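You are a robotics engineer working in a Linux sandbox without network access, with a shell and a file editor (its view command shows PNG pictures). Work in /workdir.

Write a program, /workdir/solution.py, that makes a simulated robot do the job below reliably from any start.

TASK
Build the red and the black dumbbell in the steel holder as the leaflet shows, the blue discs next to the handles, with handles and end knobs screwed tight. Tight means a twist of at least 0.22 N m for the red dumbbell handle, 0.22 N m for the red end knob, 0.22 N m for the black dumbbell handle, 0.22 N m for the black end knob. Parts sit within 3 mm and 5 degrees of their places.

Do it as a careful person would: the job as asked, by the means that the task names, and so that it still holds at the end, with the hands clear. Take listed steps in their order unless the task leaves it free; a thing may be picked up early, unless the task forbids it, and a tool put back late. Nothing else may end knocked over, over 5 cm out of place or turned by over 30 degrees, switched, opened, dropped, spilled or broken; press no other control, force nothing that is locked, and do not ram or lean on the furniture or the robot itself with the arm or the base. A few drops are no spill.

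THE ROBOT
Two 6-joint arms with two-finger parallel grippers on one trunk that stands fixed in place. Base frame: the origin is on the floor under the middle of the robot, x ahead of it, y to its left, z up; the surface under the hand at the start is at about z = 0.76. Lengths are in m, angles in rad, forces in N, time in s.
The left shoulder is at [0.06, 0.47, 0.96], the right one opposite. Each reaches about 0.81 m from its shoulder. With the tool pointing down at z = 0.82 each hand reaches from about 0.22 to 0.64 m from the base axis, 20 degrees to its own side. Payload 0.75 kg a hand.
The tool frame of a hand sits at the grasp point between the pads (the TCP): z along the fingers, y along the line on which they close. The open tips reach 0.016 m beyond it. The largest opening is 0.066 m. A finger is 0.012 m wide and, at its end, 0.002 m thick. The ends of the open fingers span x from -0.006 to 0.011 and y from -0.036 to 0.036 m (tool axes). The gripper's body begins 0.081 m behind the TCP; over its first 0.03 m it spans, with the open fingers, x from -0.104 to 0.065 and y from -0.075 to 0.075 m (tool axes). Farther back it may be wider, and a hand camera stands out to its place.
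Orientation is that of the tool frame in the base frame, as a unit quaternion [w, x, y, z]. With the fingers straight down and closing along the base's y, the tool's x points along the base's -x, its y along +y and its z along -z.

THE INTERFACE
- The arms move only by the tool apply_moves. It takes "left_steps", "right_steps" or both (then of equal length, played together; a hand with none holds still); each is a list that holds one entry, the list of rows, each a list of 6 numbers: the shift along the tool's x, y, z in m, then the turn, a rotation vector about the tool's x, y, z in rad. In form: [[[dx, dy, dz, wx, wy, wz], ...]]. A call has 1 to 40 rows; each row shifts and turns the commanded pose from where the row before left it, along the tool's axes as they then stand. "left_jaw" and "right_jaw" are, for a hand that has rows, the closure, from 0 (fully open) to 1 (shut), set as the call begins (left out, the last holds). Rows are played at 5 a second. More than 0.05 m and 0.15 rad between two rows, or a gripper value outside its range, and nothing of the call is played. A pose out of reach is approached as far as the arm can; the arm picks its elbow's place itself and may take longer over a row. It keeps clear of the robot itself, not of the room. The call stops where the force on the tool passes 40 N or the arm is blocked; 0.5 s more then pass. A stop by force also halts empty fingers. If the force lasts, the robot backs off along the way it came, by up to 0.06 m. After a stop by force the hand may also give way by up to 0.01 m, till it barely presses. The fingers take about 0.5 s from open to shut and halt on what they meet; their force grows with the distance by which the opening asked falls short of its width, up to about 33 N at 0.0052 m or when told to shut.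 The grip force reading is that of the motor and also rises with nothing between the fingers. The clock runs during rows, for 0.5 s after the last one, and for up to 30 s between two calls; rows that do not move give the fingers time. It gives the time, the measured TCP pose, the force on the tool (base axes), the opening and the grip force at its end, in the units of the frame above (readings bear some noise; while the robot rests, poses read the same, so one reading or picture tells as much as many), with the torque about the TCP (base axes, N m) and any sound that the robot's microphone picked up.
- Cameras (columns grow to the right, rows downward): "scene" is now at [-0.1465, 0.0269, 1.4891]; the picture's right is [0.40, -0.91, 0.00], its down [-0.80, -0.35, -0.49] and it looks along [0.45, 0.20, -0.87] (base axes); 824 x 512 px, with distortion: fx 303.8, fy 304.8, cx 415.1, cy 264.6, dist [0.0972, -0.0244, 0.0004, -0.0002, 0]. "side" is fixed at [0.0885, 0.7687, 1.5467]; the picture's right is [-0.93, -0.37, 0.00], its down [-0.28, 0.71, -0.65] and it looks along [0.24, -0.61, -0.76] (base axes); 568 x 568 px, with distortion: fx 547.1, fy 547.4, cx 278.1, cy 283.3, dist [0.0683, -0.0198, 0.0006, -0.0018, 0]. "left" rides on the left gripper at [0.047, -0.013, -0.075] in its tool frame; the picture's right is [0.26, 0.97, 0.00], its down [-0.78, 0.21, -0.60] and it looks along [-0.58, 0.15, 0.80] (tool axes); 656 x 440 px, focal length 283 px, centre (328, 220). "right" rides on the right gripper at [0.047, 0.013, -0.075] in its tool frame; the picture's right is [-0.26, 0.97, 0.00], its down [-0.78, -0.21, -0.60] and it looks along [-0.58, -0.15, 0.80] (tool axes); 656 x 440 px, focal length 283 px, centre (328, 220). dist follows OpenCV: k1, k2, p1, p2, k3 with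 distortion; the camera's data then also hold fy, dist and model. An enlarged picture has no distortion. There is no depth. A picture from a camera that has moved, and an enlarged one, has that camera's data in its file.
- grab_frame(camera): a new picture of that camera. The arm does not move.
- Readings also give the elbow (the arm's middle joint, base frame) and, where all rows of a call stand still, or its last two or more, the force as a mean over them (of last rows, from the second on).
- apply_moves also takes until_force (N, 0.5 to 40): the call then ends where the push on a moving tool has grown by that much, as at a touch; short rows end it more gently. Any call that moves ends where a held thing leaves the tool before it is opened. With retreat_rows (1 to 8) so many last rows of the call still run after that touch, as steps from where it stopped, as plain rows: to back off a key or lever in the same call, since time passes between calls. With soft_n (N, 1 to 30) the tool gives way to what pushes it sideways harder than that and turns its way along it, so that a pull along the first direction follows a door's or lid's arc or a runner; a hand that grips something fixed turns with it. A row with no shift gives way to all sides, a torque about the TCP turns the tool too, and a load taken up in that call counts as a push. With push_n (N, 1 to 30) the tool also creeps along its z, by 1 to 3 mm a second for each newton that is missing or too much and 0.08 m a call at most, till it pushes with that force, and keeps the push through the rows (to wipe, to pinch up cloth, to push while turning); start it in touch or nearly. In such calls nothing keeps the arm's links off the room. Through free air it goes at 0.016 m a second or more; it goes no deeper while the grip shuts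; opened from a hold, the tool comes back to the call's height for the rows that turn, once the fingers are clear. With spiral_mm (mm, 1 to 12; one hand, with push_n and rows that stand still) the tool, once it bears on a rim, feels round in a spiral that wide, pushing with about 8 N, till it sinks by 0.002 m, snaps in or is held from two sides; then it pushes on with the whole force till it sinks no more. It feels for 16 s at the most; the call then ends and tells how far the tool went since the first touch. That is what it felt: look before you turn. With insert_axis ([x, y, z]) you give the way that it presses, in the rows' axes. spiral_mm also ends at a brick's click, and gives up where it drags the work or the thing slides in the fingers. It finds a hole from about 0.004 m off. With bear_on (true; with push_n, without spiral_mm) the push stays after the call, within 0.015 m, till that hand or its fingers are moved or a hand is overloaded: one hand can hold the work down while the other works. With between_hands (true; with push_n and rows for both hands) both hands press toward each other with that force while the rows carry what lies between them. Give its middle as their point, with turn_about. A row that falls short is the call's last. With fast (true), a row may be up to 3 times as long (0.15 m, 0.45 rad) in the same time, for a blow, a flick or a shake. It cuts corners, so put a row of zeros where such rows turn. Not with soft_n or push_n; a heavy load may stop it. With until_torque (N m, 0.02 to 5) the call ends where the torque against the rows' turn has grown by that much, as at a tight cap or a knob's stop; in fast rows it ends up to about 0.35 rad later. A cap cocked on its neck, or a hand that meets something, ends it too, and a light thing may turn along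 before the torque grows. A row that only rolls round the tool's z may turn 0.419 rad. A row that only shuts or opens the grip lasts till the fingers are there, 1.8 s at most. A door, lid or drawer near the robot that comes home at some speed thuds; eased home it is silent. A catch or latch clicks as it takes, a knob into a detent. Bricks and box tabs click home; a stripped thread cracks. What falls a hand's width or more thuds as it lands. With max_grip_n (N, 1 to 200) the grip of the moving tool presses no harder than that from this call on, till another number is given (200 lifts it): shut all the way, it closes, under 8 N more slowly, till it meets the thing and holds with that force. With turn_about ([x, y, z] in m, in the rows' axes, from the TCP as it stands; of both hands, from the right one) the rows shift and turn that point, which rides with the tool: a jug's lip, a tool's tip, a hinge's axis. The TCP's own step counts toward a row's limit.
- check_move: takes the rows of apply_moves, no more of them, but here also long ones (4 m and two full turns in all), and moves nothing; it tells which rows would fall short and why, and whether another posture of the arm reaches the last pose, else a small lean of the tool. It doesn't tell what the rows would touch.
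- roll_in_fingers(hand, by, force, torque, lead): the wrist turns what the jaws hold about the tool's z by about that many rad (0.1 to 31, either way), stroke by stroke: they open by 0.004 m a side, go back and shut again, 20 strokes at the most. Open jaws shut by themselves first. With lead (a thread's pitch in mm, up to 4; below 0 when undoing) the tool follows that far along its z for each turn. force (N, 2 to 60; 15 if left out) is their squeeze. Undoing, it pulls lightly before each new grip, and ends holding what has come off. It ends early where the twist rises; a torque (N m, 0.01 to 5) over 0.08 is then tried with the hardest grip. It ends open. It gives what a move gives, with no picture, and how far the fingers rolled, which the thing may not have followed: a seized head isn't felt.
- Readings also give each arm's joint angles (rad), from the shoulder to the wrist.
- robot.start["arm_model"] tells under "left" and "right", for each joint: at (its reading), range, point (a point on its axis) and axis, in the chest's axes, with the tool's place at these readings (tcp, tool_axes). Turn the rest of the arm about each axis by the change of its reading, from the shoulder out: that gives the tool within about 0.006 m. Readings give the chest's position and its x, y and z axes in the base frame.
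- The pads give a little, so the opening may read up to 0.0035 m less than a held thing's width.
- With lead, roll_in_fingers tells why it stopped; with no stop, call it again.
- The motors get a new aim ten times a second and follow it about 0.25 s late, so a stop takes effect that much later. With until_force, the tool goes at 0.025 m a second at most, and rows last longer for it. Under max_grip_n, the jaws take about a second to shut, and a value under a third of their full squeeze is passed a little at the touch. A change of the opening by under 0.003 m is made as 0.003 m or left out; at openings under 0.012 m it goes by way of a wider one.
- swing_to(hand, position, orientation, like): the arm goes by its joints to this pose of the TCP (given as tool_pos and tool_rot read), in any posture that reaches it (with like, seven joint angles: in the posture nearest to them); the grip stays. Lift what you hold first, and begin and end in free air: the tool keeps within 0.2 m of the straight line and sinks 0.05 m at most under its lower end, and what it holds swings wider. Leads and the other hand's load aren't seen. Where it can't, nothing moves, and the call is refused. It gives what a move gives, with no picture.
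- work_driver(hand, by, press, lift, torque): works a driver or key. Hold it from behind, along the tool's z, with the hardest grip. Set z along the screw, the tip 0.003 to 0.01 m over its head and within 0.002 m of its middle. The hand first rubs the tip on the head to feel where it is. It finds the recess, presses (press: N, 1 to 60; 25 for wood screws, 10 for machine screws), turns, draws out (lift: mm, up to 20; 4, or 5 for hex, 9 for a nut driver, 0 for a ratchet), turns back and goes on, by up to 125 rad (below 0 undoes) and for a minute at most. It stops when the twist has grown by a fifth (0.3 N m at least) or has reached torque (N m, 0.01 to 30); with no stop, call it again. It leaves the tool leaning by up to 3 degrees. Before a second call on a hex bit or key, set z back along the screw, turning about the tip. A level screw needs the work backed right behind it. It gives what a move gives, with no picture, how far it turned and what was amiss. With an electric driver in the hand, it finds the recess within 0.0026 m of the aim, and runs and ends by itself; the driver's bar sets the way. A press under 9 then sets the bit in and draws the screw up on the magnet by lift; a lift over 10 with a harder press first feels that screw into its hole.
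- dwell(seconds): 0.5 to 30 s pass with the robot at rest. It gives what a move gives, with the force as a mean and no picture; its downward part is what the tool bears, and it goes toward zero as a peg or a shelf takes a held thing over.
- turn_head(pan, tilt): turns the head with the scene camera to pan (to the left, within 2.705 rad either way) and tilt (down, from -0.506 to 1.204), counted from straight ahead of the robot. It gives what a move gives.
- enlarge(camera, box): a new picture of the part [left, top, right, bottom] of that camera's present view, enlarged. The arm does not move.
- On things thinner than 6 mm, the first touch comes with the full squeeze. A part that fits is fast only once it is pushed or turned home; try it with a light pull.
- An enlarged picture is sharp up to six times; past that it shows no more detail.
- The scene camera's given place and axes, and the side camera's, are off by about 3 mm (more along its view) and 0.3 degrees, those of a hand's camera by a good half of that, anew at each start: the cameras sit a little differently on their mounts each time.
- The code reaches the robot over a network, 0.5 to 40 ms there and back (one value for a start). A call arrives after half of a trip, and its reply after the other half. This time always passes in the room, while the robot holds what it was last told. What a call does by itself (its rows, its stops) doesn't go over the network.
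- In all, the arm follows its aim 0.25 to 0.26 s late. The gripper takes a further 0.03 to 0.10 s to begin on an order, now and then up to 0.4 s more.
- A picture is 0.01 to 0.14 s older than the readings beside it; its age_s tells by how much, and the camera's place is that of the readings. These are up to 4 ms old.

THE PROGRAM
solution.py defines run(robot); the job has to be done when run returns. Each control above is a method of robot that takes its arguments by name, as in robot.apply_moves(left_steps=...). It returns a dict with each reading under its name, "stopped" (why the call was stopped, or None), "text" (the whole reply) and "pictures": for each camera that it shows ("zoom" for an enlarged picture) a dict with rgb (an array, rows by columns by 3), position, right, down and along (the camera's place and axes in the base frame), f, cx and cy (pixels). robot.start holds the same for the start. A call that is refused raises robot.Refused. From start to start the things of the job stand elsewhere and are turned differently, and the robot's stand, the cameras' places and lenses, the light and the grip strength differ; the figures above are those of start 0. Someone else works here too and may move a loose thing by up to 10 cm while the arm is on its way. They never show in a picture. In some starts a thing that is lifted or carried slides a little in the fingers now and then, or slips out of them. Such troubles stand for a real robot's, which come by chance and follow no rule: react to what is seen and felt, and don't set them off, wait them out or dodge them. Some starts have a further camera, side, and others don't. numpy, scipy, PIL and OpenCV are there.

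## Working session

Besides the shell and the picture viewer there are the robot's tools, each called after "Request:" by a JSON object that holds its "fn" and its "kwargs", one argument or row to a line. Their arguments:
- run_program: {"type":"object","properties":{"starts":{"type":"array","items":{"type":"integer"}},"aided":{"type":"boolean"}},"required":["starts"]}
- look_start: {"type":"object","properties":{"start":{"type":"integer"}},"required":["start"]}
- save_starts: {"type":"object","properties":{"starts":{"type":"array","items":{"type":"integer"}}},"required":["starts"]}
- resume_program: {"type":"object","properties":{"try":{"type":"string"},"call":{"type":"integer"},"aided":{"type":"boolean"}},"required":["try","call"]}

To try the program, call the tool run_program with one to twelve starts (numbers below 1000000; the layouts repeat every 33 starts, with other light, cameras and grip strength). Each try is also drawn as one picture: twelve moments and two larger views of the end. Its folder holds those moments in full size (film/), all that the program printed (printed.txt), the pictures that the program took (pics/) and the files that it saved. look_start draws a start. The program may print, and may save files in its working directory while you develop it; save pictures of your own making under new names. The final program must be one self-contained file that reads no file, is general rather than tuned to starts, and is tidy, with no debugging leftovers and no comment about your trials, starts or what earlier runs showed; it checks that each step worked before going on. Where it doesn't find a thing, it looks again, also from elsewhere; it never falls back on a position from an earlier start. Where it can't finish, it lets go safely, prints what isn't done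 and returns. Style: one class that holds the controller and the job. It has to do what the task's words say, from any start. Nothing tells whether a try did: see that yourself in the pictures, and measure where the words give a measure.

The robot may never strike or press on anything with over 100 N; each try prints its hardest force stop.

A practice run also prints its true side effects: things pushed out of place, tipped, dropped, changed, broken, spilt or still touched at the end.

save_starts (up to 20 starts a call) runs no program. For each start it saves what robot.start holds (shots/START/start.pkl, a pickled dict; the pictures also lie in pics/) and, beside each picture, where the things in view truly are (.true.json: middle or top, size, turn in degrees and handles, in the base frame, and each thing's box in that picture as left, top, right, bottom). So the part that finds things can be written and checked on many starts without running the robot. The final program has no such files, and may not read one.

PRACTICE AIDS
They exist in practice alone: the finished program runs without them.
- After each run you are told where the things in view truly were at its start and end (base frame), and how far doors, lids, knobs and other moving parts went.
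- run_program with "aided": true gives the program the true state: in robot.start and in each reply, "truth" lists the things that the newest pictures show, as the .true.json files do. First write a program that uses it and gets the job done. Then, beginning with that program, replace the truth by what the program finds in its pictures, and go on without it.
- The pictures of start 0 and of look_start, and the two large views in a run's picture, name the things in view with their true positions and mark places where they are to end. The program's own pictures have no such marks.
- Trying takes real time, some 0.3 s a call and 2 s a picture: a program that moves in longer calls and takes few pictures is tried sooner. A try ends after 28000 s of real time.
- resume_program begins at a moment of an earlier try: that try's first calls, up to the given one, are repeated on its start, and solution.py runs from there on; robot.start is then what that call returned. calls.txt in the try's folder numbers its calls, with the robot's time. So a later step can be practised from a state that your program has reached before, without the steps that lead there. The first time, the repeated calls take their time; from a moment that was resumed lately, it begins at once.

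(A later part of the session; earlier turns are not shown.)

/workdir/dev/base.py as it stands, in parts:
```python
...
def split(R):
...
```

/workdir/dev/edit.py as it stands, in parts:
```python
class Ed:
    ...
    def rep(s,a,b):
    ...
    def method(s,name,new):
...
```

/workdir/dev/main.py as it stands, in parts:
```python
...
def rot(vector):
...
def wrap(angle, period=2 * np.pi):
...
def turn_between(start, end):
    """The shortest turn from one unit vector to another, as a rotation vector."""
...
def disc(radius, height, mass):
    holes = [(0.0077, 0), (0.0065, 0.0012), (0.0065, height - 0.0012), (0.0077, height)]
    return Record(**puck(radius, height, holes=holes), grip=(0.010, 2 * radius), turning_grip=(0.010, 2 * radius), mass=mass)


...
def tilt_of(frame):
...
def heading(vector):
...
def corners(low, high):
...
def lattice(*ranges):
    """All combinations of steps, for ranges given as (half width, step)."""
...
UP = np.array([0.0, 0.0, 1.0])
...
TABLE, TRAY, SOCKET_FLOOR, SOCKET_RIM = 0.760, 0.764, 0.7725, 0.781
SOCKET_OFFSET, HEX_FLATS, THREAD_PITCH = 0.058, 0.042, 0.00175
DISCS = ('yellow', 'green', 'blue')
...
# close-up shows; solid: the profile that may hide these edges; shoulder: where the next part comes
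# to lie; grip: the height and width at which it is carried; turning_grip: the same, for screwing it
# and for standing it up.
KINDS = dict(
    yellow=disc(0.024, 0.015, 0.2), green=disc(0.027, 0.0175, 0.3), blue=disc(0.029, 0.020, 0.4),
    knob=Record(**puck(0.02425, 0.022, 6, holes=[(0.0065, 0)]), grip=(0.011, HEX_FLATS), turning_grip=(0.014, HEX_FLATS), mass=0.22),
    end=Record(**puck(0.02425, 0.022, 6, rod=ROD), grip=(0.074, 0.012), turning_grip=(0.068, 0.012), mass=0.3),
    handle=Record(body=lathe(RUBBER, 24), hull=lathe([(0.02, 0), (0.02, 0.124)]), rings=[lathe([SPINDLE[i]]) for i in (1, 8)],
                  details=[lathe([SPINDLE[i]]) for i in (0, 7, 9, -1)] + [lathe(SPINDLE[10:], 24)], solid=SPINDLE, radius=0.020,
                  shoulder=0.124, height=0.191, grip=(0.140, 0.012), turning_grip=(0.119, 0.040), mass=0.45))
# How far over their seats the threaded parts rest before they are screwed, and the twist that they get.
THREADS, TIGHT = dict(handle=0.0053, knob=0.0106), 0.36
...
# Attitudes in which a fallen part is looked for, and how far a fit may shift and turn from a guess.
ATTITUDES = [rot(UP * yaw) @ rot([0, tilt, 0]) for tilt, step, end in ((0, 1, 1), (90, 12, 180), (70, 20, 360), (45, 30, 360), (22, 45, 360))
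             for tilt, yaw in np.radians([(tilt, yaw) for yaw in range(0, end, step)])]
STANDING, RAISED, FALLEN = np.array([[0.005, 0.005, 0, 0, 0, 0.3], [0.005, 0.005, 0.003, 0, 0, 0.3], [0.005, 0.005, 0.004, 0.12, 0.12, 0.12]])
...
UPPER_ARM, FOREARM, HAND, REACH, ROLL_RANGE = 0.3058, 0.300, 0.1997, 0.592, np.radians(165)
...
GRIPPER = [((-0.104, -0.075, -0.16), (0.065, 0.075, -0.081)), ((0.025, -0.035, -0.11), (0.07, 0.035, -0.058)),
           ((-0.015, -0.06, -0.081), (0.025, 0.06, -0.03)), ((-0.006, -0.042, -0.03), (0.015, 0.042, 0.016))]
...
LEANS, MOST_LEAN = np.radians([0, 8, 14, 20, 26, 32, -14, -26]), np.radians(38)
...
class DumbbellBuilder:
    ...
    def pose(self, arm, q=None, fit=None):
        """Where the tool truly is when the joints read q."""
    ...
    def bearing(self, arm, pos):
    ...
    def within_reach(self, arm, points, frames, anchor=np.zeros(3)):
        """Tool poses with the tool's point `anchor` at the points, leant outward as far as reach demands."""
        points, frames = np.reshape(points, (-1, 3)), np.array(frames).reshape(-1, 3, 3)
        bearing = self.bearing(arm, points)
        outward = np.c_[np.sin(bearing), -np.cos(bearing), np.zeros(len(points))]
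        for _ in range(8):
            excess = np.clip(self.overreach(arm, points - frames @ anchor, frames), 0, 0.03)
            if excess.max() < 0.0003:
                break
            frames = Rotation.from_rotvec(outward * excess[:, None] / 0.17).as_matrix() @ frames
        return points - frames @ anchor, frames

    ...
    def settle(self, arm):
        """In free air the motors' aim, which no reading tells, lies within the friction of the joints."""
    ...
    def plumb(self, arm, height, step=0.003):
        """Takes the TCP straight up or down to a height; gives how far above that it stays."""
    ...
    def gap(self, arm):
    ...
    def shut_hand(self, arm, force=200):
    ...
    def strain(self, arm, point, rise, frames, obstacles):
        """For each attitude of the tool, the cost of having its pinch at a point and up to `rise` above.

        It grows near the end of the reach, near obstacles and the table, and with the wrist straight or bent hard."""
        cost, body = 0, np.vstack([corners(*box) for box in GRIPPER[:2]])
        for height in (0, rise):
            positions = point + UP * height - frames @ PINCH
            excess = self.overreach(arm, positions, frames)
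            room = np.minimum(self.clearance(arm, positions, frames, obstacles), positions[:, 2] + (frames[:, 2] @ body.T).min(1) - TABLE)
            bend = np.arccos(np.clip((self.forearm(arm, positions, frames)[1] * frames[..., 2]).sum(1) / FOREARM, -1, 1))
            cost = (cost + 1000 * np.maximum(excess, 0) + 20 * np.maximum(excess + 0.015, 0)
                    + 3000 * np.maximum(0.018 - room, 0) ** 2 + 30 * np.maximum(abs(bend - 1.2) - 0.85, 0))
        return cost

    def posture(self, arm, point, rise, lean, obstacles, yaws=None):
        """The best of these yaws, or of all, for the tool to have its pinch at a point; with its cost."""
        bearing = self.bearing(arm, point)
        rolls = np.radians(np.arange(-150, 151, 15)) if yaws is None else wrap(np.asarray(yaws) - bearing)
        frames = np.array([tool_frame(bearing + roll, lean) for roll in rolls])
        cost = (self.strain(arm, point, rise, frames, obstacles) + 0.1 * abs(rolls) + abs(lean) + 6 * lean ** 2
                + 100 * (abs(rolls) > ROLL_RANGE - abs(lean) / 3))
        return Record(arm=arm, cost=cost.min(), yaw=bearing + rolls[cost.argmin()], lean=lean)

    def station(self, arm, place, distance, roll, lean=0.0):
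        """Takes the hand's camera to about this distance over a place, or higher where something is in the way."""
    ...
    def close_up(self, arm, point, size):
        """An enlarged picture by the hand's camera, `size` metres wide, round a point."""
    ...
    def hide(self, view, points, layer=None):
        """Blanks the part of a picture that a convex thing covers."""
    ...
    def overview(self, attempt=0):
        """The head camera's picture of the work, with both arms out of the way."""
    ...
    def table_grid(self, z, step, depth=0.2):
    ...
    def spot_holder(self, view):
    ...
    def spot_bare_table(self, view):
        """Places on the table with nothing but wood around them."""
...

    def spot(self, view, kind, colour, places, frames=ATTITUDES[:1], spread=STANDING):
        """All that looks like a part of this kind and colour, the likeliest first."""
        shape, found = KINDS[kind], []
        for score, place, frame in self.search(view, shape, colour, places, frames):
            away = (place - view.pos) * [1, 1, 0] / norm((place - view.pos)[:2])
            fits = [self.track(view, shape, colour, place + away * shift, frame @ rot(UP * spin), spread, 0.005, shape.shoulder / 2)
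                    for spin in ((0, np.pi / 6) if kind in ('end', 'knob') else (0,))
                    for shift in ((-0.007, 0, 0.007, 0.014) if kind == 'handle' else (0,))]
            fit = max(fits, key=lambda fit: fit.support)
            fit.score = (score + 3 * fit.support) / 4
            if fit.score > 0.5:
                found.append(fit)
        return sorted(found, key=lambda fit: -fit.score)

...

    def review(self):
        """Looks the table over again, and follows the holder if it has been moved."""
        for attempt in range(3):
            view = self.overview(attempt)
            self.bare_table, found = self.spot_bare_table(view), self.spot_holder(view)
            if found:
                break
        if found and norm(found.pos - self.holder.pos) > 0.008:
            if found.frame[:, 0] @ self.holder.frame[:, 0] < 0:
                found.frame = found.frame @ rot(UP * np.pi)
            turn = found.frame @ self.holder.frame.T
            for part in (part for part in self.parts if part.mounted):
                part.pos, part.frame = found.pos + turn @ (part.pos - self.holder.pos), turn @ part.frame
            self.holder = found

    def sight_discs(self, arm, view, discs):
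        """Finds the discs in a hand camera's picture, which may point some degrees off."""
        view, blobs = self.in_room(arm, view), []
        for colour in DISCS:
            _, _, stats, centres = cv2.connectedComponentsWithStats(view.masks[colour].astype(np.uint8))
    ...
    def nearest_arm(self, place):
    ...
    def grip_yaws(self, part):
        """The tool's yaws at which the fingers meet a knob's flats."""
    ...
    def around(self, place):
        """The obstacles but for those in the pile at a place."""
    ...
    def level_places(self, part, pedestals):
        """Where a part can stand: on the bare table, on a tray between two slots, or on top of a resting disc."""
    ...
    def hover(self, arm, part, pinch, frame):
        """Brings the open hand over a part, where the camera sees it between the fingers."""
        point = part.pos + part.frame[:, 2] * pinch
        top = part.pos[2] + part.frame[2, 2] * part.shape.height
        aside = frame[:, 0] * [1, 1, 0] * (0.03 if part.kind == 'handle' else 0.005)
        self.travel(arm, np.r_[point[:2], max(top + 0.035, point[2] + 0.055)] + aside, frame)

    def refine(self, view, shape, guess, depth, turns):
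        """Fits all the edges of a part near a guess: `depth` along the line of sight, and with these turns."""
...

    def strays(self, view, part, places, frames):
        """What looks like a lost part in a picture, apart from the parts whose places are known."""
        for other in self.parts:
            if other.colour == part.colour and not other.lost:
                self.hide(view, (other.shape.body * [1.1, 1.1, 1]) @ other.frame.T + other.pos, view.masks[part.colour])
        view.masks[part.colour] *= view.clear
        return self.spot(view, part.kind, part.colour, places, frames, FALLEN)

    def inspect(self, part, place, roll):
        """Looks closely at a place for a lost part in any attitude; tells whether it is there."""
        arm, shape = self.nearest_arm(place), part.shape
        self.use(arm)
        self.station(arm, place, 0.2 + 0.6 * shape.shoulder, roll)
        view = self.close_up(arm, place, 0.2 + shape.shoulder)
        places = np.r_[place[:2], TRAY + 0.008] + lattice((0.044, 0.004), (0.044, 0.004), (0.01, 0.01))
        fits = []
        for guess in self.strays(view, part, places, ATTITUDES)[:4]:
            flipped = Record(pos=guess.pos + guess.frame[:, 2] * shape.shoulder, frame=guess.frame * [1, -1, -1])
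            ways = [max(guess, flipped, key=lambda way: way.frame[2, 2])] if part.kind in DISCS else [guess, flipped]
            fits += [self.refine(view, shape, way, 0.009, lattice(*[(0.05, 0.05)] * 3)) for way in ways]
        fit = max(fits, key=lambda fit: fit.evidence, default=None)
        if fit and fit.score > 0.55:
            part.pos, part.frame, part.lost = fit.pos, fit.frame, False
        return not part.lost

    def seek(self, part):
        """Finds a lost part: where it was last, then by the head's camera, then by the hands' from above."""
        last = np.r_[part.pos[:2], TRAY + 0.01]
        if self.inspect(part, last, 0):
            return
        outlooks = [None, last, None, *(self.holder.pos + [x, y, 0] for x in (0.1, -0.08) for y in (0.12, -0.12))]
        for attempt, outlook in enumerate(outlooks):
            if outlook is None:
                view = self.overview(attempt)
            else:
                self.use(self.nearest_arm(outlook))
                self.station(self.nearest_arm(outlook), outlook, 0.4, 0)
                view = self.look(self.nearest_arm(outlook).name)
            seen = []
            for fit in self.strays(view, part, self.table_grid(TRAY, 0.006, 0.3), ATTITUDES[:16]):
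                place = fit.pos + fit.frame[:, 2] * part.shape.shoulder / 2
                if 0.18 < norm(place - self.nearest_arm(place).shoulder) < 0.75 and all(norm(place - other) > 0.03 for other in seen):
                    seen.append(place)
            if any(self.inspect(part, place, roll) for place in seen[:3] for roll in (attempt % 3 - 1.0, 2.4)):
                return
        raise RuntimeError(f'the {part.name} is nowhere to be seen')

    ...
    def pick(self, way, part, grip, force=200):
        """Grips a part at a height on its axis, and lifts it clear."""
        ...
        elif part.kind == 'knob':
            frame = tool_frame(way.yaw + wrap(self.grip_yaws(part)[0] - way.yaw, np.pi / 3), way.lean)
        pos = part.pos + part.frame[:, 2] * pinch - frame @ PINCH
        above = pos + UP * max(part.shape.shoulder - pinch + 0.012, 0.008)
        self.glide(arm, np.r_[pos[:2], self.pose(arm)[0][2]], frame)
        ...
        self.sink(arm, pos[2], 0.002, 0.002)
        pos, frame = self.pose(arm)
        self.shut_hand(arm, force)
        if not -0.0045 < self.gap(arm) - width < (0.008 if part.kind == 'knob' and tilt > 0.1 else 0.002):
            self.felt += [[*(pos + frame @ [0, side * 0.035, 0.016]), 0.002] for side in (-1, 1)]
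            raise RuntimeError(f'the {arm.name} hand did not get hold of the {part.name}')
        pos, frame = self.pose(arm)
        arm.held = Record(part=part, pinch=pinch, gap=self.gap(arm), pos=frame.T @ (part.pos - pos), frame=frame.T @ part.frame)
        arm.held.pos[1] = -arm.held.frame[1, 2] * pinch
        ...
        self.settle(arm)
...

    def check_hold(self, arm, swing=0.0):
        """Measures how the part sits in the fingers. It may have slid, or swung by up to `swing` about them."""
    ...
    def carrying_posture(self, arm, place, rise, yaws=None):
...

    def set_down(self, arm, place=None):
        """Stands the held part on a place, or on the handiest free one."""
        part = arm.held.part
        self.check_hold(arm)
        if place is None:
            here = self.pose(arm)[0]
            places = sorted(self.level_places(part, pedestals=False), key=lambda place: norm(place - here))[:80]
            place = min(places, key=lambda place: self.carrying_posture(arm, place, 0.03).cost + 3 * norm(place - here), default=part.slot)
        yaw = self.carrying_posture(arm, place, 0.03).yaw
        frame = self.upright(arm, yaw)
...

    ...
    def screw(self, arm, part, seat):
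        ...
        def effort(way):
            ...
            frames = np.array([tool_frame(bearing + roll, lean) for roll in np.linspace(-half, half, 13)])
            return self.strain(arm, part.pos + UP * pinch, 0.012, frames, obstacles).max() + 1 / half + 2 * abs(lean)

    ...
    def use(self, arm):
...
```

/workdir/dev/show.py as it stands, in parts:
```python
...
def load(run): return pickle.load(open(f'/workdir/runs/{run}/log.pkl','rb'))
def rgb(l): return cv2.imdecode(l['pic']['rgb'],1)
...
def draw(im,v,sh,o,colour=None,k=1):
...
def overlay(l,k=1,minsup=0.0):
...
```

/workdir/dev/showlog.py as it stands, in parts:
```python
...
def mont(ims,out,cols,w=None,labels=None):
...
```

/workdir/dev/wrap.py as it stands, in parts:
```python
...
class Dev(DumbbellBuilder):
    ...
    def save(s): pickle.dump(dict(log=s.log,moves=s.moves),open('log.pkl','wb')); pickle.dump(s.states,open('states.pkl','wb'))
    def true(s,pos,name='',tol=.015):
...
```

```bash
cd /workdir; for r in runs/029_*; do echo == $r; grep -E "^!|Trouble|inspect|stand_up|ERROR|False" $r/printed.txt | cut -c1-150 | sed 's/of the \(red\|black\) dumbbell//; s/moved.*err/err/'; done
```

```text
== runs/029_start0
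!drop black knob [393.92 123.4  934.13] tilt 11
    inspect black knob True 0.35 err None tilt 90 None p 23
   stand_up black knob [373.97 126.72 793.05] [ 0.9  -0.43  0.  ]
    inspect black knob True 0.72 err None tilt 0 None p 27
!recovered black knob
!drop green disc  [399.01 226.86 946.1 ] tilt 29
    inspect green disc  True 0.61 err [ 1.61 -0.45  0.02] tilt 16 16 p 33
   stand_up green disc  [424.92 224.2  767.6 ] [-0.04  0.27  0.96]
    inspect green disc  True 0.63 err [-0.35  0.44 -0.78] tilt 0 0 p 37
!recovered green disc 
!drop black handle [362.77  61.43 886.77] tilt 7
    inspect black handle False 0.79 err None tilt 0 None p 43
    inspect black handle True 0.42 err None tilt 85 None p 45
   stand_up black handle [321.36  78.13 782.97] [-0.74 -0.66  0.09]
    inspect black handle True 0.37 err None tilt 0 None p 50
!recovered black handle
!drop red end [398.1  374.76 847.01] tilt 9
    inspect red end False 0.87 err None tilt 0 None p 56
    inspect red end True 0.70 err [ 1.22 -0.28 -3.19] tilt 103 103 p 58
   stand_up red end [413.71 438.07 786.11] [ 0.44  0.87 -0.23]
Trouble: the left arm was stopped: stopped in row 31 (left hand): the force on the tool passed its limit at 46 N (the readings are from after the stop
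   stand_up red end [413.71 438.07 786.11] [ 0.44  0.87 -0.23]
Trouble: the left arm was stopped: stopped in row 22 (left hand): the force on the tool passed its limit at 46 N (the readings are from after the stop
   stand_up red end [413.71 438.07 786.11] [ 0.44  0.87 -0.23]
Trouble: the left arm was stopped: stopped in row 22 (left hand): the force on the tool passed its limit at 52 N (the readings are from after the stop
!failed red end the left arm was stopped: stopped in row 22 (left hand): the force on the tool passed its limit at 52 N (the readings are from after t
== runs/029_start3
!drop black knob [480.75  75.42 847.65] tilt 19
    inspect black knob True 0.50 err None tilt 0 None p 23
!recovered black knob
!drop red handle [516.27 508.24 875.48] tilt 24
    inspect red handle False 0.39 err None tilt 0 None p 29
    inspect red handle True 0.43 err [ 0.7  -3.68 -0.11] tilt 87 87 p 31
   stand_up red handle [480.76 522.86 783.49] [-0.31 -0.95  0.05]
    inspect red handle True 0.82 err [ 0.92 -4.47 -0.14] tilt 0 0 p 36
!recovered red handle
!drop red end [481.65 160.04 896.99] tilt 29
    inspect red end True 0.84 err [ 1.65 -4.31  0.05] tilt 90 90 p 43
   stand_up red end [444.61 169.56 793.06] [-0.27 -0.96 -0.  ]
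    inspect red end True 0.73 err [ 1.75 -5.35 -0.36] tilt 0 0 p 48
!recovered red end
!drop yellow disc  [406.84 354.24 947.49] tilt 25
    inspect yellow disc  True 0.78 err [ 0.75 -4.76  0.51] tilt 0 0 p 54
!recovered yellow disc 
== runs/029_start4
!drop red end [449.12  36.23 897.87] tilt 15
    inspect red end False 0.78 err None tilt 0 None p 23
    inspect red end True 0.61 err [ 1.22  4.92 -1.83] tilt 85 84 p 25
   stand_up red end [406.36 -27.   779.51] [ 0.11 -0.99  0.08]
    inspect red end True 0.56 err [ 1.33  3.65 -1.11] tilt 0 0 p 30
!recovered red end
!drop red knob [448.05 -14.31 963.28] tilt 12
    inspect red knob True 0.95 err None tilt 179 None p 36
   stand_up red knob [415.24 -26.6  782.  ] [-0.01  0.01 -1.  ]
    inspect red knob True 0.86 err None tilt 90 None p 40
   stand_up red knob [ 460.66 -231.41  780.23] [0.32 0.95 0.  ]
    inspect red knob True 0.70 err None tilt 180 None p 44
   stand_up red knob [ 444.96 -223.28  781.75] [-0.    0.01 -1.  ]
    inspect red knob True 0.88 err None tilt 90 None p 48
   stand_up red knob [ 437.65 -229.72  780.08] [0.19 0.98 0.  ]
    inspect red knob True 0.55 err None tilt 180 None p 52
   stand_up red knob [ 448.56 -221.53  781.61] [-0.  0. -1.]
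    inspect red knob True 0.87 err None tilt 90 None p 56
   stand_up red knob [ 439.01 -227.69  780.05] [0.16 0.99 0.  ]
Trouble: no recovery.
    inspect red knob True 0.59 err None tilt 180 None p 61
   stand_up red knob [ 443.01 -223.6   781.67] [-0.    0.01 -1.  ]
    inspect red knob True 0.88 err None tilt 90 None p 65
   stand_up red knob [ 505.54 -196.45  780.42] [ 0.71 -0.71 -0.  ]
    inspect red knob True 0.52 err None tilt 0 None p 69
Trouble: the red knob slipped out of the right hand.
    inspect red knob True 0.56 err None tilt 0 None p 72
!recovered red knob
!drop red handle [437.18 -60.03 898.02] tilt 34
    inspect red handle False 0.82 err None tilt 0 None p 78
    inspect red handle True 0.49 err [2.15 2.32 1.45] tilt 90 90 p 80
   stand_up red handle [472.55  12.61 784.95] [-0.19  0.98  0.01]
Trouble: the red handle slipped out of the left hand.
    inspect red handle False 0.37 err None tilt 0 None p 83
    inspect red handle True 0.55 err [1.78 2.42 1.62] tilt 90 90 p 85
   stand_up red handle [472.27  13.18 784.93] [-0.16  0.99  0.01]
    inspect red handle True 0.81 err [0.38 2.78 0.87] tilt 0 0 p 90
!recovered red handle
!failed blue disc  the blue disc of the red dumbbell slipped out of the left hand
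== runs/029_start6
!drop red knob [413.6  295.43 871.76] tilt 9
    inspect red knob True 0.51 err None tilt 24 None p 23
   stand_up red knob [418.44 296.55 769.19] [-0.01 -0.4   0.92]
    hold False 0.51 [ 6.98 -0.   19.22] d [0. 0. 0.] [0. 0. 0.] err None tilt 24.0 None p 25
    inspect red knob True 0.73 err None tilt 0 None p 27
!recovered red knob
!drop green disc  [345.37 376.82 926.59] tilt 33
    inspect green disc  False 0.90 err None tilt 0 None p 33
    inspect green disc  True 0.89 err [ 2.63 -5.35 -0.08] tilt 18 163 p 35
   stand_up green disc  [384.75 288.31 767.58] [-0.01 -0.3   0.95]
    inspect green disc  True 0.57 err [ 0.32 -6.55 -0.67] tilt 0 180 p 39
!recovered green disc 
!drop red handle [336.58 213.07 821.07] tilt 7
    inspect red handle False 0.21 err None tilt 0 None p 45
    inspect red handle True 0.49 err [ 2.37 -6.57  0.36] tilt 85 85 p 47
   stand_up red handle [384.05 209.81 779.3 ] [0.45 0.89 0.09]
    inspect red handle True 0.68 err [ 2.17 -6.99 -0.26] tilt 0 0 p 52
!recovered red handle
!drop black end [399.18 128.46 860.7 ] tilt 7
    inspect black end True 0.44 err [ 1.29 -6.93 -0.94] tilt 106 106 p 58
   stand_up black end [400.38 124.71 797.38] [ 0.9   0.35 -0.28]
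    inspect black end True 0.34 err [ 2.19 -5.67 -0.94] tilt 0 0 p 63
!recovered black end
== runs/029_start7
!drop blue disc  [398.49 215.22 878.53] tilt 18
    inspect blue disc  True 0.58 err [-6.89 -1.4   0.61] tilt 0 0 p 23
!recovered blue disc 
!drop red handle [389.16 380.96 842.48] tilt 8
    inspect red handle False 0.81 err None tilt 0 None p 29
    inspect red handle True 0.66 err [-10.14  -1.87   0.47] tilt 97 97 p 31
   stand_up red handle [332.35 439.73 801.86] [ 0.67  0.74 -0.12]
    inspect red handle True 0.82 err [-10.96  -1.33   0.15] tilt 0 0 p 36
!recovered red handle
!drop red end [388.07 289.18 827.1 ] tilt 12
    inspect red end True 0.88 err [-7.17 -1.6   0.27] tilt 85 85 p 42
   stand_up red end [389.92 288.53 781.27] [-0.09 -0.99  0.09]
    inspect red end True 0.51 err [-6.33 -2.47 -0.82] tilt 0 0 p 47
!recovered red end
!drop black knob [455.71 122.53 866.06] tilt 19
    inspect black knob False 0.80 err None tilt 0 None p 53
    inspect black knob True 0.45 err None tilt 1 None p 55
!recovered black knob
== runs/029_start9
!drop black knob [334.02 142.89 939.92] tilt 8
    inspect black knob False 0.83 err None tilt 0 None p 23
    inspect black knob True 0.77 err None tilt 174 None p 25
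   stand_up black knob [468.53 210.11 779.38] [ 0.01 -0.1  -1.  ]
    inspect black knob True 0.86 err None tilt 90 None p 29
   stand_up black knob [516.4  133.6  780.29] [0.73 0.69 0.  ]
    inspect black knob True 0.71 err None tilt 12 None p 33
   stand_up black knob [516.75 133.91 756.37] [-0.1   0.18  0.98]
    inspect black knob True 0.73 err None tilt 15 None p 37
   stand_up black knob [502.56 121.56 752.83] [-0.07  0.24  0.97]
    inspect black knob True 0.68 err None tilt 0 None p 42
!recovered black knob
!drop black end [423.6   91.75 848.13] tilt 28
    inspect black end False 0.80 err None tilt 0 None p 48
    inspect black end True 0.58 err [-0.4  -5.6   0.52] tilt 90 90 p 50
   stand_up black end [333.6   73.24 781.48] [0.81 0.59 0.  ]
    inspect black end True 0.71 err [-0.25 -5.95 -1.33] tilt 0 0 p 55
!recovered black end
!drop black handle [446.36  56.61 897.1 ] tilt 8
    inspect black handle False 0.78 err None tilt 0 None p 61
    inspect black handle True 0.37 err None tilt 90 None p 63
   stand_up black handle [353.13  18.61 792.24] [-0.4  -0.92 -0.01]
    inspect black handle True 0.51 err None tilt 0 None p 68
!recovered black handle
!drop green disc  [339.89  66.94 878.78] tilt 8
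    inspect green disc  True 0.57 err [ 1.   -7.71 -4.3 ] tilt 44 0 p 74
   stand_up green disc  [343.75  60.58 758.35] [-0.43  0.54  0.73]
    hold False 0.30 [-5.07 -0.08 15.52] d [0. 0. 0.] [0. 0. 0.] err [-0.33 -5.08 -3.32] tilt 68.8 1 p 76
    hold False 0.39 [-5.07 -0.08 15.52] d [0. 0. 0.] [0. 0. 0.] err [ 2.44 -4.19 -0.89] tilt 24.6 45 p 77
    inspect green disc  True 0.91 err [-0.71 -6.07 -0.51] tilt 0 0 p 78
!recovered green disc 
```

```bash
cd /workdir; cat > dev/multi.py <<'EOF'
import sys; sys.path.insert(0,'/workdir/dev')
from show import *
# multi.py cols width run:i,j,k ...   (suffix r = raw)
ims=[];names=[]
for a in sys.argv[3:]:
    run,I=a.split(':'); L=load(run)['log']
    for i in I.split(','):
        l=L[int(i.rstrip('r'))]; ims.append(rgb(l) if i.endswith('r') else overlay(l,1,0.5 if l['cam']=='scene' else 0)); names.append(f"{run} {i} {l['tag']}")
mont(ims,'/workdir/dev/m1.png',int(sys.argv[1]),int(sys.argv[2]),names)
EOF
python3 dev/multi.py 4 450 029_start4:36,38,39,40,41,42,43,44 029_start9:25,29,33,37,74,75 029_start0:58,59
```

```text
(no output)
```

View /workdir/dev/m1.png

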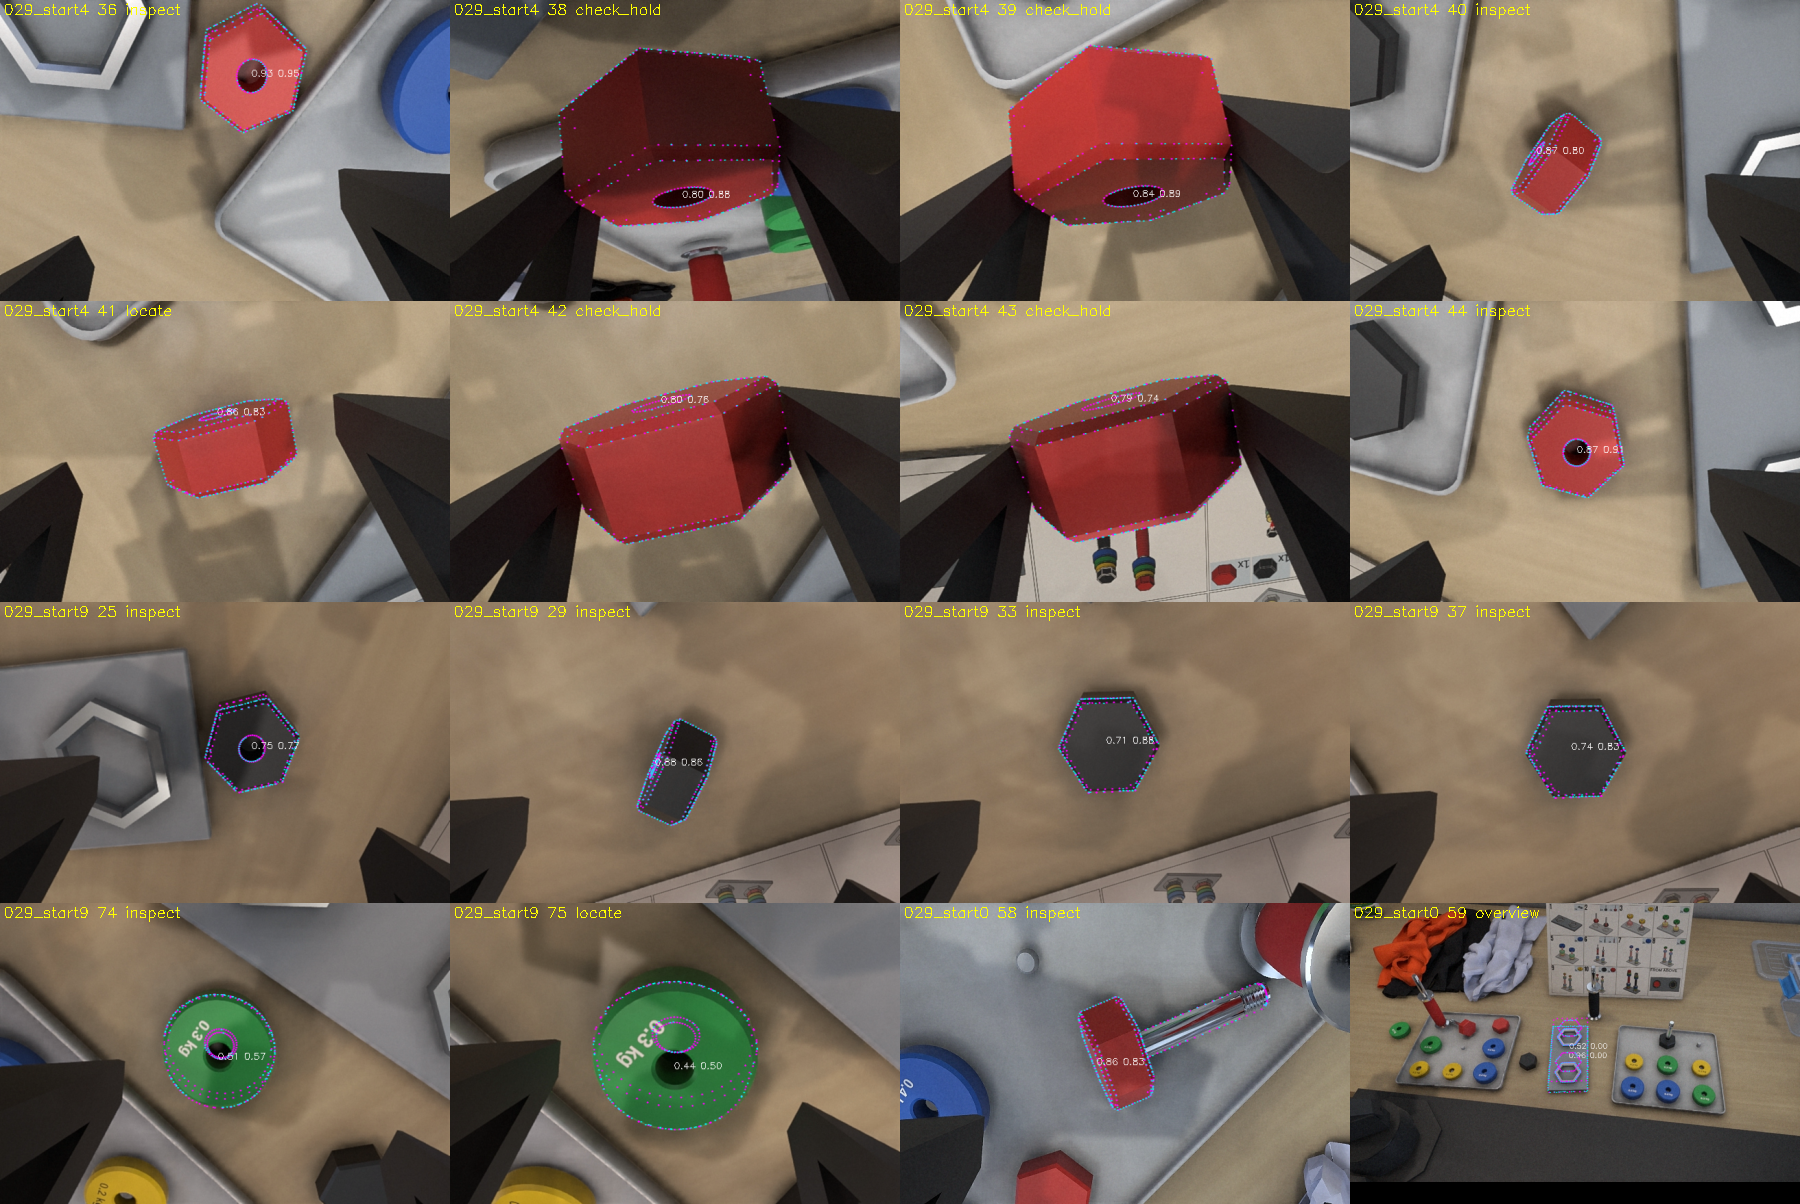

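```bash
cd /workdir; cp dev/main.py dev/main_v2.py; python3 - <<'EOF'
import sys; sys.path.insert(0,'dev')
from edit import Ed
e=Ed()
# ---- strain/posture report room
e.rep('''        It grows near the end of the reach, near obstacles and the table, and with the wrist straight or bent hard."""
        cost, body = 0, np.vstack([corners(*box) for box in GRIPPER[:2]])''','''        It grows near the end of the reach, near obstacles and the table, and with the wrist straight or bent hard.
        The least room that the tool has there is given along with it."""
        cost, least, body = 0, np.inf, np.vstack([corners(*box) for box in GRIPPER[:2]])''')
e.rep('''+ 30 * np.maximum(abs(bend - 1.2) - 0.85, 0))
        return cost
''','''+ 30 * np.maximum(abs(bend - 1.2) - 0.85, 0))
            least = np.minimum(least, room)
        return cost, least
''')
e.rep('''        cost = (self.strain(arm, point, rise, frames, obstacles) + 0.1 * abs(rolls) + abs(lean) + 6 * lean ** 2
                + 100 * (abs(rolls) > ROLL_RANGE - abs(lean) / 3))
        return Record(arm=arm, cost=cost.min(), yaw=bearing + rolls[cost.argmin()], lean=lean)''',
'''        cost, room = self.strain(arm, point, rise, frames, obstacles)
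        cost += 0.1 * abs(rolls) + abs(lean) + 6 * lean ** 2 + 100 * (abs(rolls) > ROLL_RANGE - abs(lean) / 3)
        return Record(arm=arm, cost=cost.min(), room=room[cost.argmin()], yaw=bearing + rolls[cost.argmin()], lean=lean)''')
e.rep("0.012, frames, obstacles).max() + 1 / half","0.012, frames, obstacles)[0].max() + 1 / half")
# ---- review
e.method('review','''    def review(self):
        """Looks the table over again. It follows the holder, and notes which loose parts have left their places."""
        for attempt in range(3):
            view = self.overview(attempt)
            self.bare_table, found = self.spot_bare_table(view), self.spot_holder(view)
            if found:
                break
        if found and norm(found.pos - self.holder.pos) > 0.008:
            if found.frame[:, 0] @ self.holder.frame[:, 0] < 0:
                found.frame = found.frame @ rot(UP * np.pi)
            turn = found.frame @ self.holder.frame.T
            for part in (part for part in self.parts if part.mounted):
                part.pos, part.frame = found.pos + turn @ (part.pos - self.holder.pos), turn @ part.frame
            self.holder = found
        for part in self.parts:
            if not (part.mounted or part.lost) and tilt_of(part.frame) < 0.1:
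                places = part.pos + lattice((0.008, 0.004), (0.008, 0.004), (0, 1))
                part.lost = not any(norm(fit.pos - part.pos) < 0.012 for fit in self.spot(view, part.kind, part.colour, places))
''')
# ---- finding
e.rep("(0.03 if part.kind == 'handle' else 0.005)","(0.03 if top > point[2] + 0.03 and part.kind == 'handle' else 0.005)")
e.method('strays','''    def strays(self, view, part, places, frames):
        """What looks like a lost part in a picture, upright or in these attitudes, apart from the parts that are known."""
        for other in self.parts:
            if other.colour == part.colour and not other.lost:
                self.hide(view, (other.shape.body * [1.1, 1.1, 1]) @ other.frame.T + other.pos, view.masks[part.colour])
        view.masks[part.colour] *= view.clear
        return (self.spot(view, part.kind, part.colour, places, spread=RAISED),
                self.spot(view, part.kind, part.colour, places, frames, FALLEN))
''')
e.method('inspect','''    def inspect(self, part, place, roll, lean=0.0):
        """Looks closely at a place for a lost part in any attitude; tells whether it is there."""
        arm, shape = self.nearest_arm(place), part.shape
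        self.use(arm)
        self.station(arm, place, 0.2 + 0.6 * shape.shoulder, roll, lean)
        view = self.close_up(arm, place, 0.2 + shape.shoulder)
        places = np.r_[place[:2], TRAY + 0.008] + lattice((0.044, 0.004), (0.044, 0.004), (0.01, 0.01))
        upright, fallen = self.strays(view, part, places, ATTITUDES)
        guesses = [(guess, lattice((0, 1), (0, 1), (0.05, 0.05))) for guess in upright[:2]]
        guesses += [(guess, lattice(*[(0.05, 0.05)] * 3)) for guess in fallen[:5]]
        best = 0
        for guess, turns in guesses:
            flipped = Record(pos=guess.pos + guess.frame[:, 2] * shape.shoulder, frame=guess.frame * [1, -1, -1])
            for way in [max(guess, flipped, key=lambda way: way.frame[2, 2])] if part.kind in DISCS else [guess, flipped]:
                fit = self.refine(view, shape, way, 0.009, turns)
                merit = fit.evidence * (1.1 if len(turns) < 9 else 1)
                if merit > best and fit.score > 0.55 and (shape.hull @ fit.frame.T + fit.pos)[:, 2].min() > TABLE - 0.004:
                    best, part.pos, part.frame, part.lost = merit, fit.pos, fit.frame, False
        return not part.lost
''')
e.rep('''            for fit in self.strays(view, part, self.table_grid(TRAY, 0.006, 0.3), ATTITUDES[:16]):
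''','''            for fit in sorted(sum(self.strays(view, part, self.table_grid(TRAY, 0.006, 0.3), ATTITUDES[:15]), []), key=lambda fit: -fit.score):
''')
e.rep("for tilt, step, end in ((0, 1, 1), (90, 12, 180),","for tilt, step, end in ((90, 12, 180),")
e.rep("frames=ATTITUDES[:1], spread=STANDING","frames=(np.eye(3),), spread=STANDING")
# ---- pick
e.rep('''        self.use(arm)
        for _ in range(3):
            expected = part.pos
''','''        if way.room < -0.012:
            raise RuntimeError(f'there is no room to grip the {part.name}')
        self.use(arm)
        for _ in range(3):
            expected = part.pos
''')
e.rep('''        pos, frame = self.pose(arm)
        arm.held = Record(part=part, pinch=pinch, gap=self.gap(arm), pos=frame.T @ (part.pos - pos), frame=frame.T @ part.frame)
        arm.held.pos[1] = -arm.held.frame[1, 2] * pinch
        self.plumb(arm, pos[2] + 0.035 + pinch * np.sin(tilt))
        self.settle(arm)
        self.felt = []
''','''        arm.held, self.felt = self.hold_of(arm, part, pinch), []
        self.plumb(arm, pos[2] + 0.035 + pinch * np.sin(tilt))
        self.settle(arm)

    def hold_of(self, arm, part, pinch):
        """How a part sits in the tool's frame, once the fingers have centred and squared it."""
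        pos, frame = self.pose(arm)
        point, frame = frame.T @ (part.pos + part.frame[:, 2] * pinch - pos) * [1, 0, 1], frame.T @ part.frame
        axis = np.clip(frame[:, 2], [-1, -0.01, -1], [1, 0.01, 1])
        frame = rot(turn_between(frame[:, 2], axis / norm(axis))) @ frame
        if part.kind == 'knob' and self.gap(arm) < HEX_FLATS + 0.002:
            frame = frame @ rot(UP * wrap(heading(frame[1]), np.pi / 3))
        return Record(part=part, pinch=pinch, gap=self.gap(arm), pos=point - frame[:, 2] * pinch, frame=frame)
''')
e.rep('''    def set_down(self, arm, place=None):
        """Stands the held part on a place, or on the handiest free one."""
        part = arm.held.part
        self.check_hold(arm)
        if place is None:
            here = self.pose(arm)[0]
            places = sorted(self.level_places(part, pedestals=False), key=lambda place: norm(place - here))[:80]
            place = min(places, key=lambda place: self.carrying_posture(arm, place, 0.03).cost + 3 * norm(place - here), default=part.slot)
''','''    def set_down(self, arm, place=None, shun=None):
        """Stands the held part on a place, or on the handiest free one, which may have to lie away from a point."""
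        part = arm.held.part
        self.check_hold(arm)
        if place is None:
            here = self.pose(arm)[0]
            places = [place for place in self.level_places(part, pedestals=False) if shun is None or norm(place - shun) > 0.17]
            place = min(sorted(places, key=lambda place: norm(place - here))[:80], default=part.slot,
                        key=lambda place: self.carrying_posture(arm, place, 0.03).cost + 3 * norm(place - here))
''')
e.method('stand_up','''    def righting_way(self, part, ignore=()):
        """The best way to grip a part that lies or leans, for turning it upright."""
        axis, tilt, obstacles, ways = part.frame[:, 2], tilt_of(part.frame), self.obstacles([part, *ignore]), []
        upside_down = tilt > np.pi - 0.3
        for arm, grip, side, lean in product(self.arms.values(), part.shape.righting_grips, (-1, 1), np.linspace(0, MOST_LEAN, 6)):
            way = self.posture(arm, part.pos + axis * grip[0], 0.035 + grip[0] * np.sin(tilt), side * lean, obstacles,
                               self.grip_yaws(part) if upside_down else [heading(-side * axis)])
            short = max(min(tilt, np.pi / 2) - lean - MOST_LEAN, 0)
            way.grip, way.cost = grip, way.cost + 0.5 * part.shape.righting_grips.index(grip) + (20 * short if grip[0] < 0.02 else 0)
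            ways.append(way)
        return min(ways, key=lambda way: way.cost + 5 * (way.room < 0))

    def make_room(self, part, way):
        """Moves the loose part aside that most hampers a way to grip; tells whether there was one."""
        loose = [other for other in self.parts if other is not part and not (other.mounted or other.lost)
                 and tilt_of(other.frame) < 0.1 and norm(other.pos - part.pos) < 0.15 + part.shape.shoulder]
        room, other = max(((self.righting_way(part, [other]).room, other) for other in loose), key=lambda pair: pair[0], default=(-1, None))
        if room < way.room + 0.004:
            return False
        way = min((self.posture(arm, other.pos + UP * other.shape.grip[0], 0.03, lean, self.around(other.pos), self.grip_yaws(other))
                   for arm, lean in product(self.arms.values(), LEANS)), key=lambda way: way.cost)
        self.pick(way, other, other.shape.grip)
        self.set_down(way.arm, shun=part.pos + part.frame[:, 2] * part.shape.shoulder)
        return True

    def stand_up(self, part):
        """Picks up a part that lies or leans, turns it upright as far as the wrist goes, and sets it down.

        A long part is held lightly near its top at first, so that it swings down by its own weight.
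        Which side of a lying knob has the hole shows only in a look along its axis."""
        if part.kind == 'knob' and abs(part.frame[2, 2]) < 0.5:
            roll, part.lost = wrap(heading(part.frame[:, 2]) - self.bearing(self.nearest_arm(part.pos), part.pos), np.pi), True
            self.inspect(part, part.pos, roll, 0.4)
        way = self.righting_way(part)
        if way.room < 0.003 and self.make_room(part, way):
            return
        arm, pinch = way.arm, way.grip[0]
        self.pick(way, part, way.grip, 10 if pinch > 0.02 else 200)
        if pinch > 0.02:
            self.shut_hand(arm)
            held = arm.held
            swing = turn_between(held.frame[:, 2], UP @ self.pose(arm)[1]) / 2
            frame = rot(swing) @ held.frame
            held.pos, held.frame = held.pos + (held.frame - frame)[:, 2] * pinch, frame
            self.check_hold(arm, norm(swing))
        self.set_down(arm)
        part.lost = True
''')
e.rep("grip=(0.010, 2 * radius), turning_grip=(0.010, 2 * radius), mass=mass)","grip=(0.010, 2 * radius), righting_grips=[(0.010, 2 * radius)], mass=mass)")
e.rep("grip=(0.011, HEX_FLATS), turning_grip=(0.014, HEX_FLATS), mass=0.22),","grip=(0.011, HEX_FLATS), turning_grip=(0.014, HEX_FLATS),\n                righting_grips=[(0.011, HEX_FLATS)], mass=0.22),")
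e.rep("grip=(0.074, 0.012), turning_grip=(0.068, 0.012), mass=0.3),","grip=(0.074, 0.012), righting_grips=[(0.068, 0.012), (0.05, 0.012)], mass=0.3),")
e.rep("turning_grip=(0.119, 0.040), mass=0.45))","turning_grip=(0.119, 0.040),\n                  righting_grips=[(0.119, 0.040), (0.145, 0.012), (0.175, 0.012)], mass=0.45))")
e.rep('''grip: the height and width at which it is carried; turning_grip: the same, for screwing it
# and for standing it up.''','''grip: the height and width at which it is carried; turning_grip: the same, for screwing it;
# righting_grips: the same, for standing it up.''')
e.rep('''        for _ in range(8):
            if part.lost:
                self.seek(part)
''','''        for other in self.parts:
            if other.lost and other is not part:
                with suppress(RuntimeError):
                    self.seek(other)
        for _ in range(10):
            if part.lost:
                self.seek(part)
''')
e.save()
EOF
cat > dev/t5.py <<'EOF'
# replays inspect on logged pictures
import sys,time,glob; sys.path.insert(0,'/workdir/dev')
from show import *
from wrap import Dev
D=Dev.__new__(Dev); D.robot=Record(truth=None); D.score=0; ims=[]; names=[]; D.felt=[]
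D.use=D.station=lambda *a:None
for run in sys.argv[1:]:
    L=load(run)['log']
    for i,l in enumerate(L):
        if l['tag']!='inspect': continue
        D.parts=[Record(**p,shape=KINDS[p['kind']]) for p in l['parts']]; lost=[p for p in D.parts if p.lost]
        nxt=L[min(i+1,len(L)-1)]['parts']; part=lost[0]; old=[p for p in nxt if p['name']==part.name and norm(p['slot']-part.slot)<1e-6][0]
        v=view(l); l['tracks']=[]; D.log=[l]; D.close_up=lambda *a:v; D.nearest_arm=lambda p:l['arm']; D.robot.truth=l['truth']
        ray=v.axes@np.r_[(np.array(v.clear.shape[::-1])/2-v.centre)/v.f,1]; place=v.pos+ray*(TRAY+.012-v.pos[2])/ray[2]
        t0=time.time(); ok=DumbbellBuilder.inspect(D,part,place,0); t=D.true(part.pos+part.frame[:,2]*part.shape.height/2)
        if ok==old['lost'] or ok and (norm(part.pos-old['pos'])>.002 or norm(part.frame[:,2]-old['frame'][:,2])>.05):
            print(run,i,part.name[:12],ok,'tilt %.0f'%np.degrees(tilt_of(part.frame)),'old',not old['lost'],'%.0f'%np.degrees(tilt_of(old['frame'])),'true',t and t['tilt'],(part.pos-old['pos'])*1000,'%.1fs'%(time.time()-t0)); im=rgb(l); draw(im,v,part.shape,part); ims.append(im); names.append(f'{run} {i}')
if ims: mont(ims[:24],'dev/m1.png',5,360,names[:24])
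EOF
time python3 dev/t5.py 029_start0 029_start3 029_start4 029_start6 029_start7 029_start9
```

```text
029_start9 25 black knob True tilt 180 old True 174 true None [-0.36  0.46  2.16] 3.9s
029_start9 33 black knob True tilt 0 old True 12 true None [-3.04  3.89  3.58] 3.7s
029_start9 37 black knob True tilt 0 old True 15 true None [-3.61  4.77  6.74] 3.7s
029_start9 63 black handle False tilt 0 old True 90 true None [ 95.61  40.79 -28.24] 4.3s
029_start9 74 green disc o True tilt 0 old True 44 true 0 [-4.81  6.1   1.23] 2.4s
real	3m13.518s
user	3m2.643s
sys	0m2.864s
```

```bash
cd /workdir; python3 dev/multi.py 3 600 029_start9:62,63,64 029_start6:39r,35r 029_start4:81; grep -n -A12 "stand_up red handle" runs/029_start4/printed.txt | head -14;  grep -B8 "Trouble: the red knob slipped" runs/029_start4/printed.txt
```

```text
231:   stand_up red handle [472.55  12.61 784.95] [-0.19  0.98  0.01]
232-   pick left red handle lean -8 roll 149 cost 4.3
233-    locate red handle True 0.78 moved [-0.48  0.11 -0.82] err [1.57 2.41 0.44] tilt 90 90 p 81
234-     align 4 [ 1.13 -0.28  1.04] [-0.07 -0.18  0.04]
235-     plumb -18 lag -0.2 [-0.32  0.  ]
236-   >> 403 ['stopped in row 9 (left hand): the held thing left the tool; the commanded pose is now the measured one']
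237-Trouble: the red handle slipped out of the left hand.
238-   let_go 403 p 82
239-   review holder moved [0. 0. 0.] p 82
240-    inspect red handle False 0.37 moved [0. 0. 0.] err None tilt 0 None p 83
241-    inspect red handle True 0.55 moved [-8.41  3.97 20.93] err [1.78 2.42 1.62] tilt 90 90 p 85
242:   stand_up red handle [472.27  13.18 784.93] [-0.16  0.99  0.01]
243-   pick left red handle lean -8 roll 147 cost 4.3
244-    locate red handle True 0.73 moved [-0.57  0.1  -1.04] err [1.13 2.5  0.63] tilt 90 90 p 86
     plumb 44 lag -9.8 [-3.14 -2.35]
   set_down red knob [ 520.21 -193.19  760.  ]
    inspect red knob True 0.52 moved [-5.63  5.3  -0.51] err None tilt 0 None p 69
   pick right red knob lean -14 roll 134 cost 0.8
    locate red knob True 0.87 moved [ 0.45  0.3  -0.15] err None tilt 0 None p 70
     align 1 [-0.36  0.56 -1.41] [ 0.04  0.2  -0.23]
     plumb -22 lag -0.7 [ 0.19 -0.67]
   >> 341 ['stopped in row 11 (right hand): the held thing left the tool; the commanded pose is now the measured one']
Trouble: the red knob slipped out of the right hand.
```

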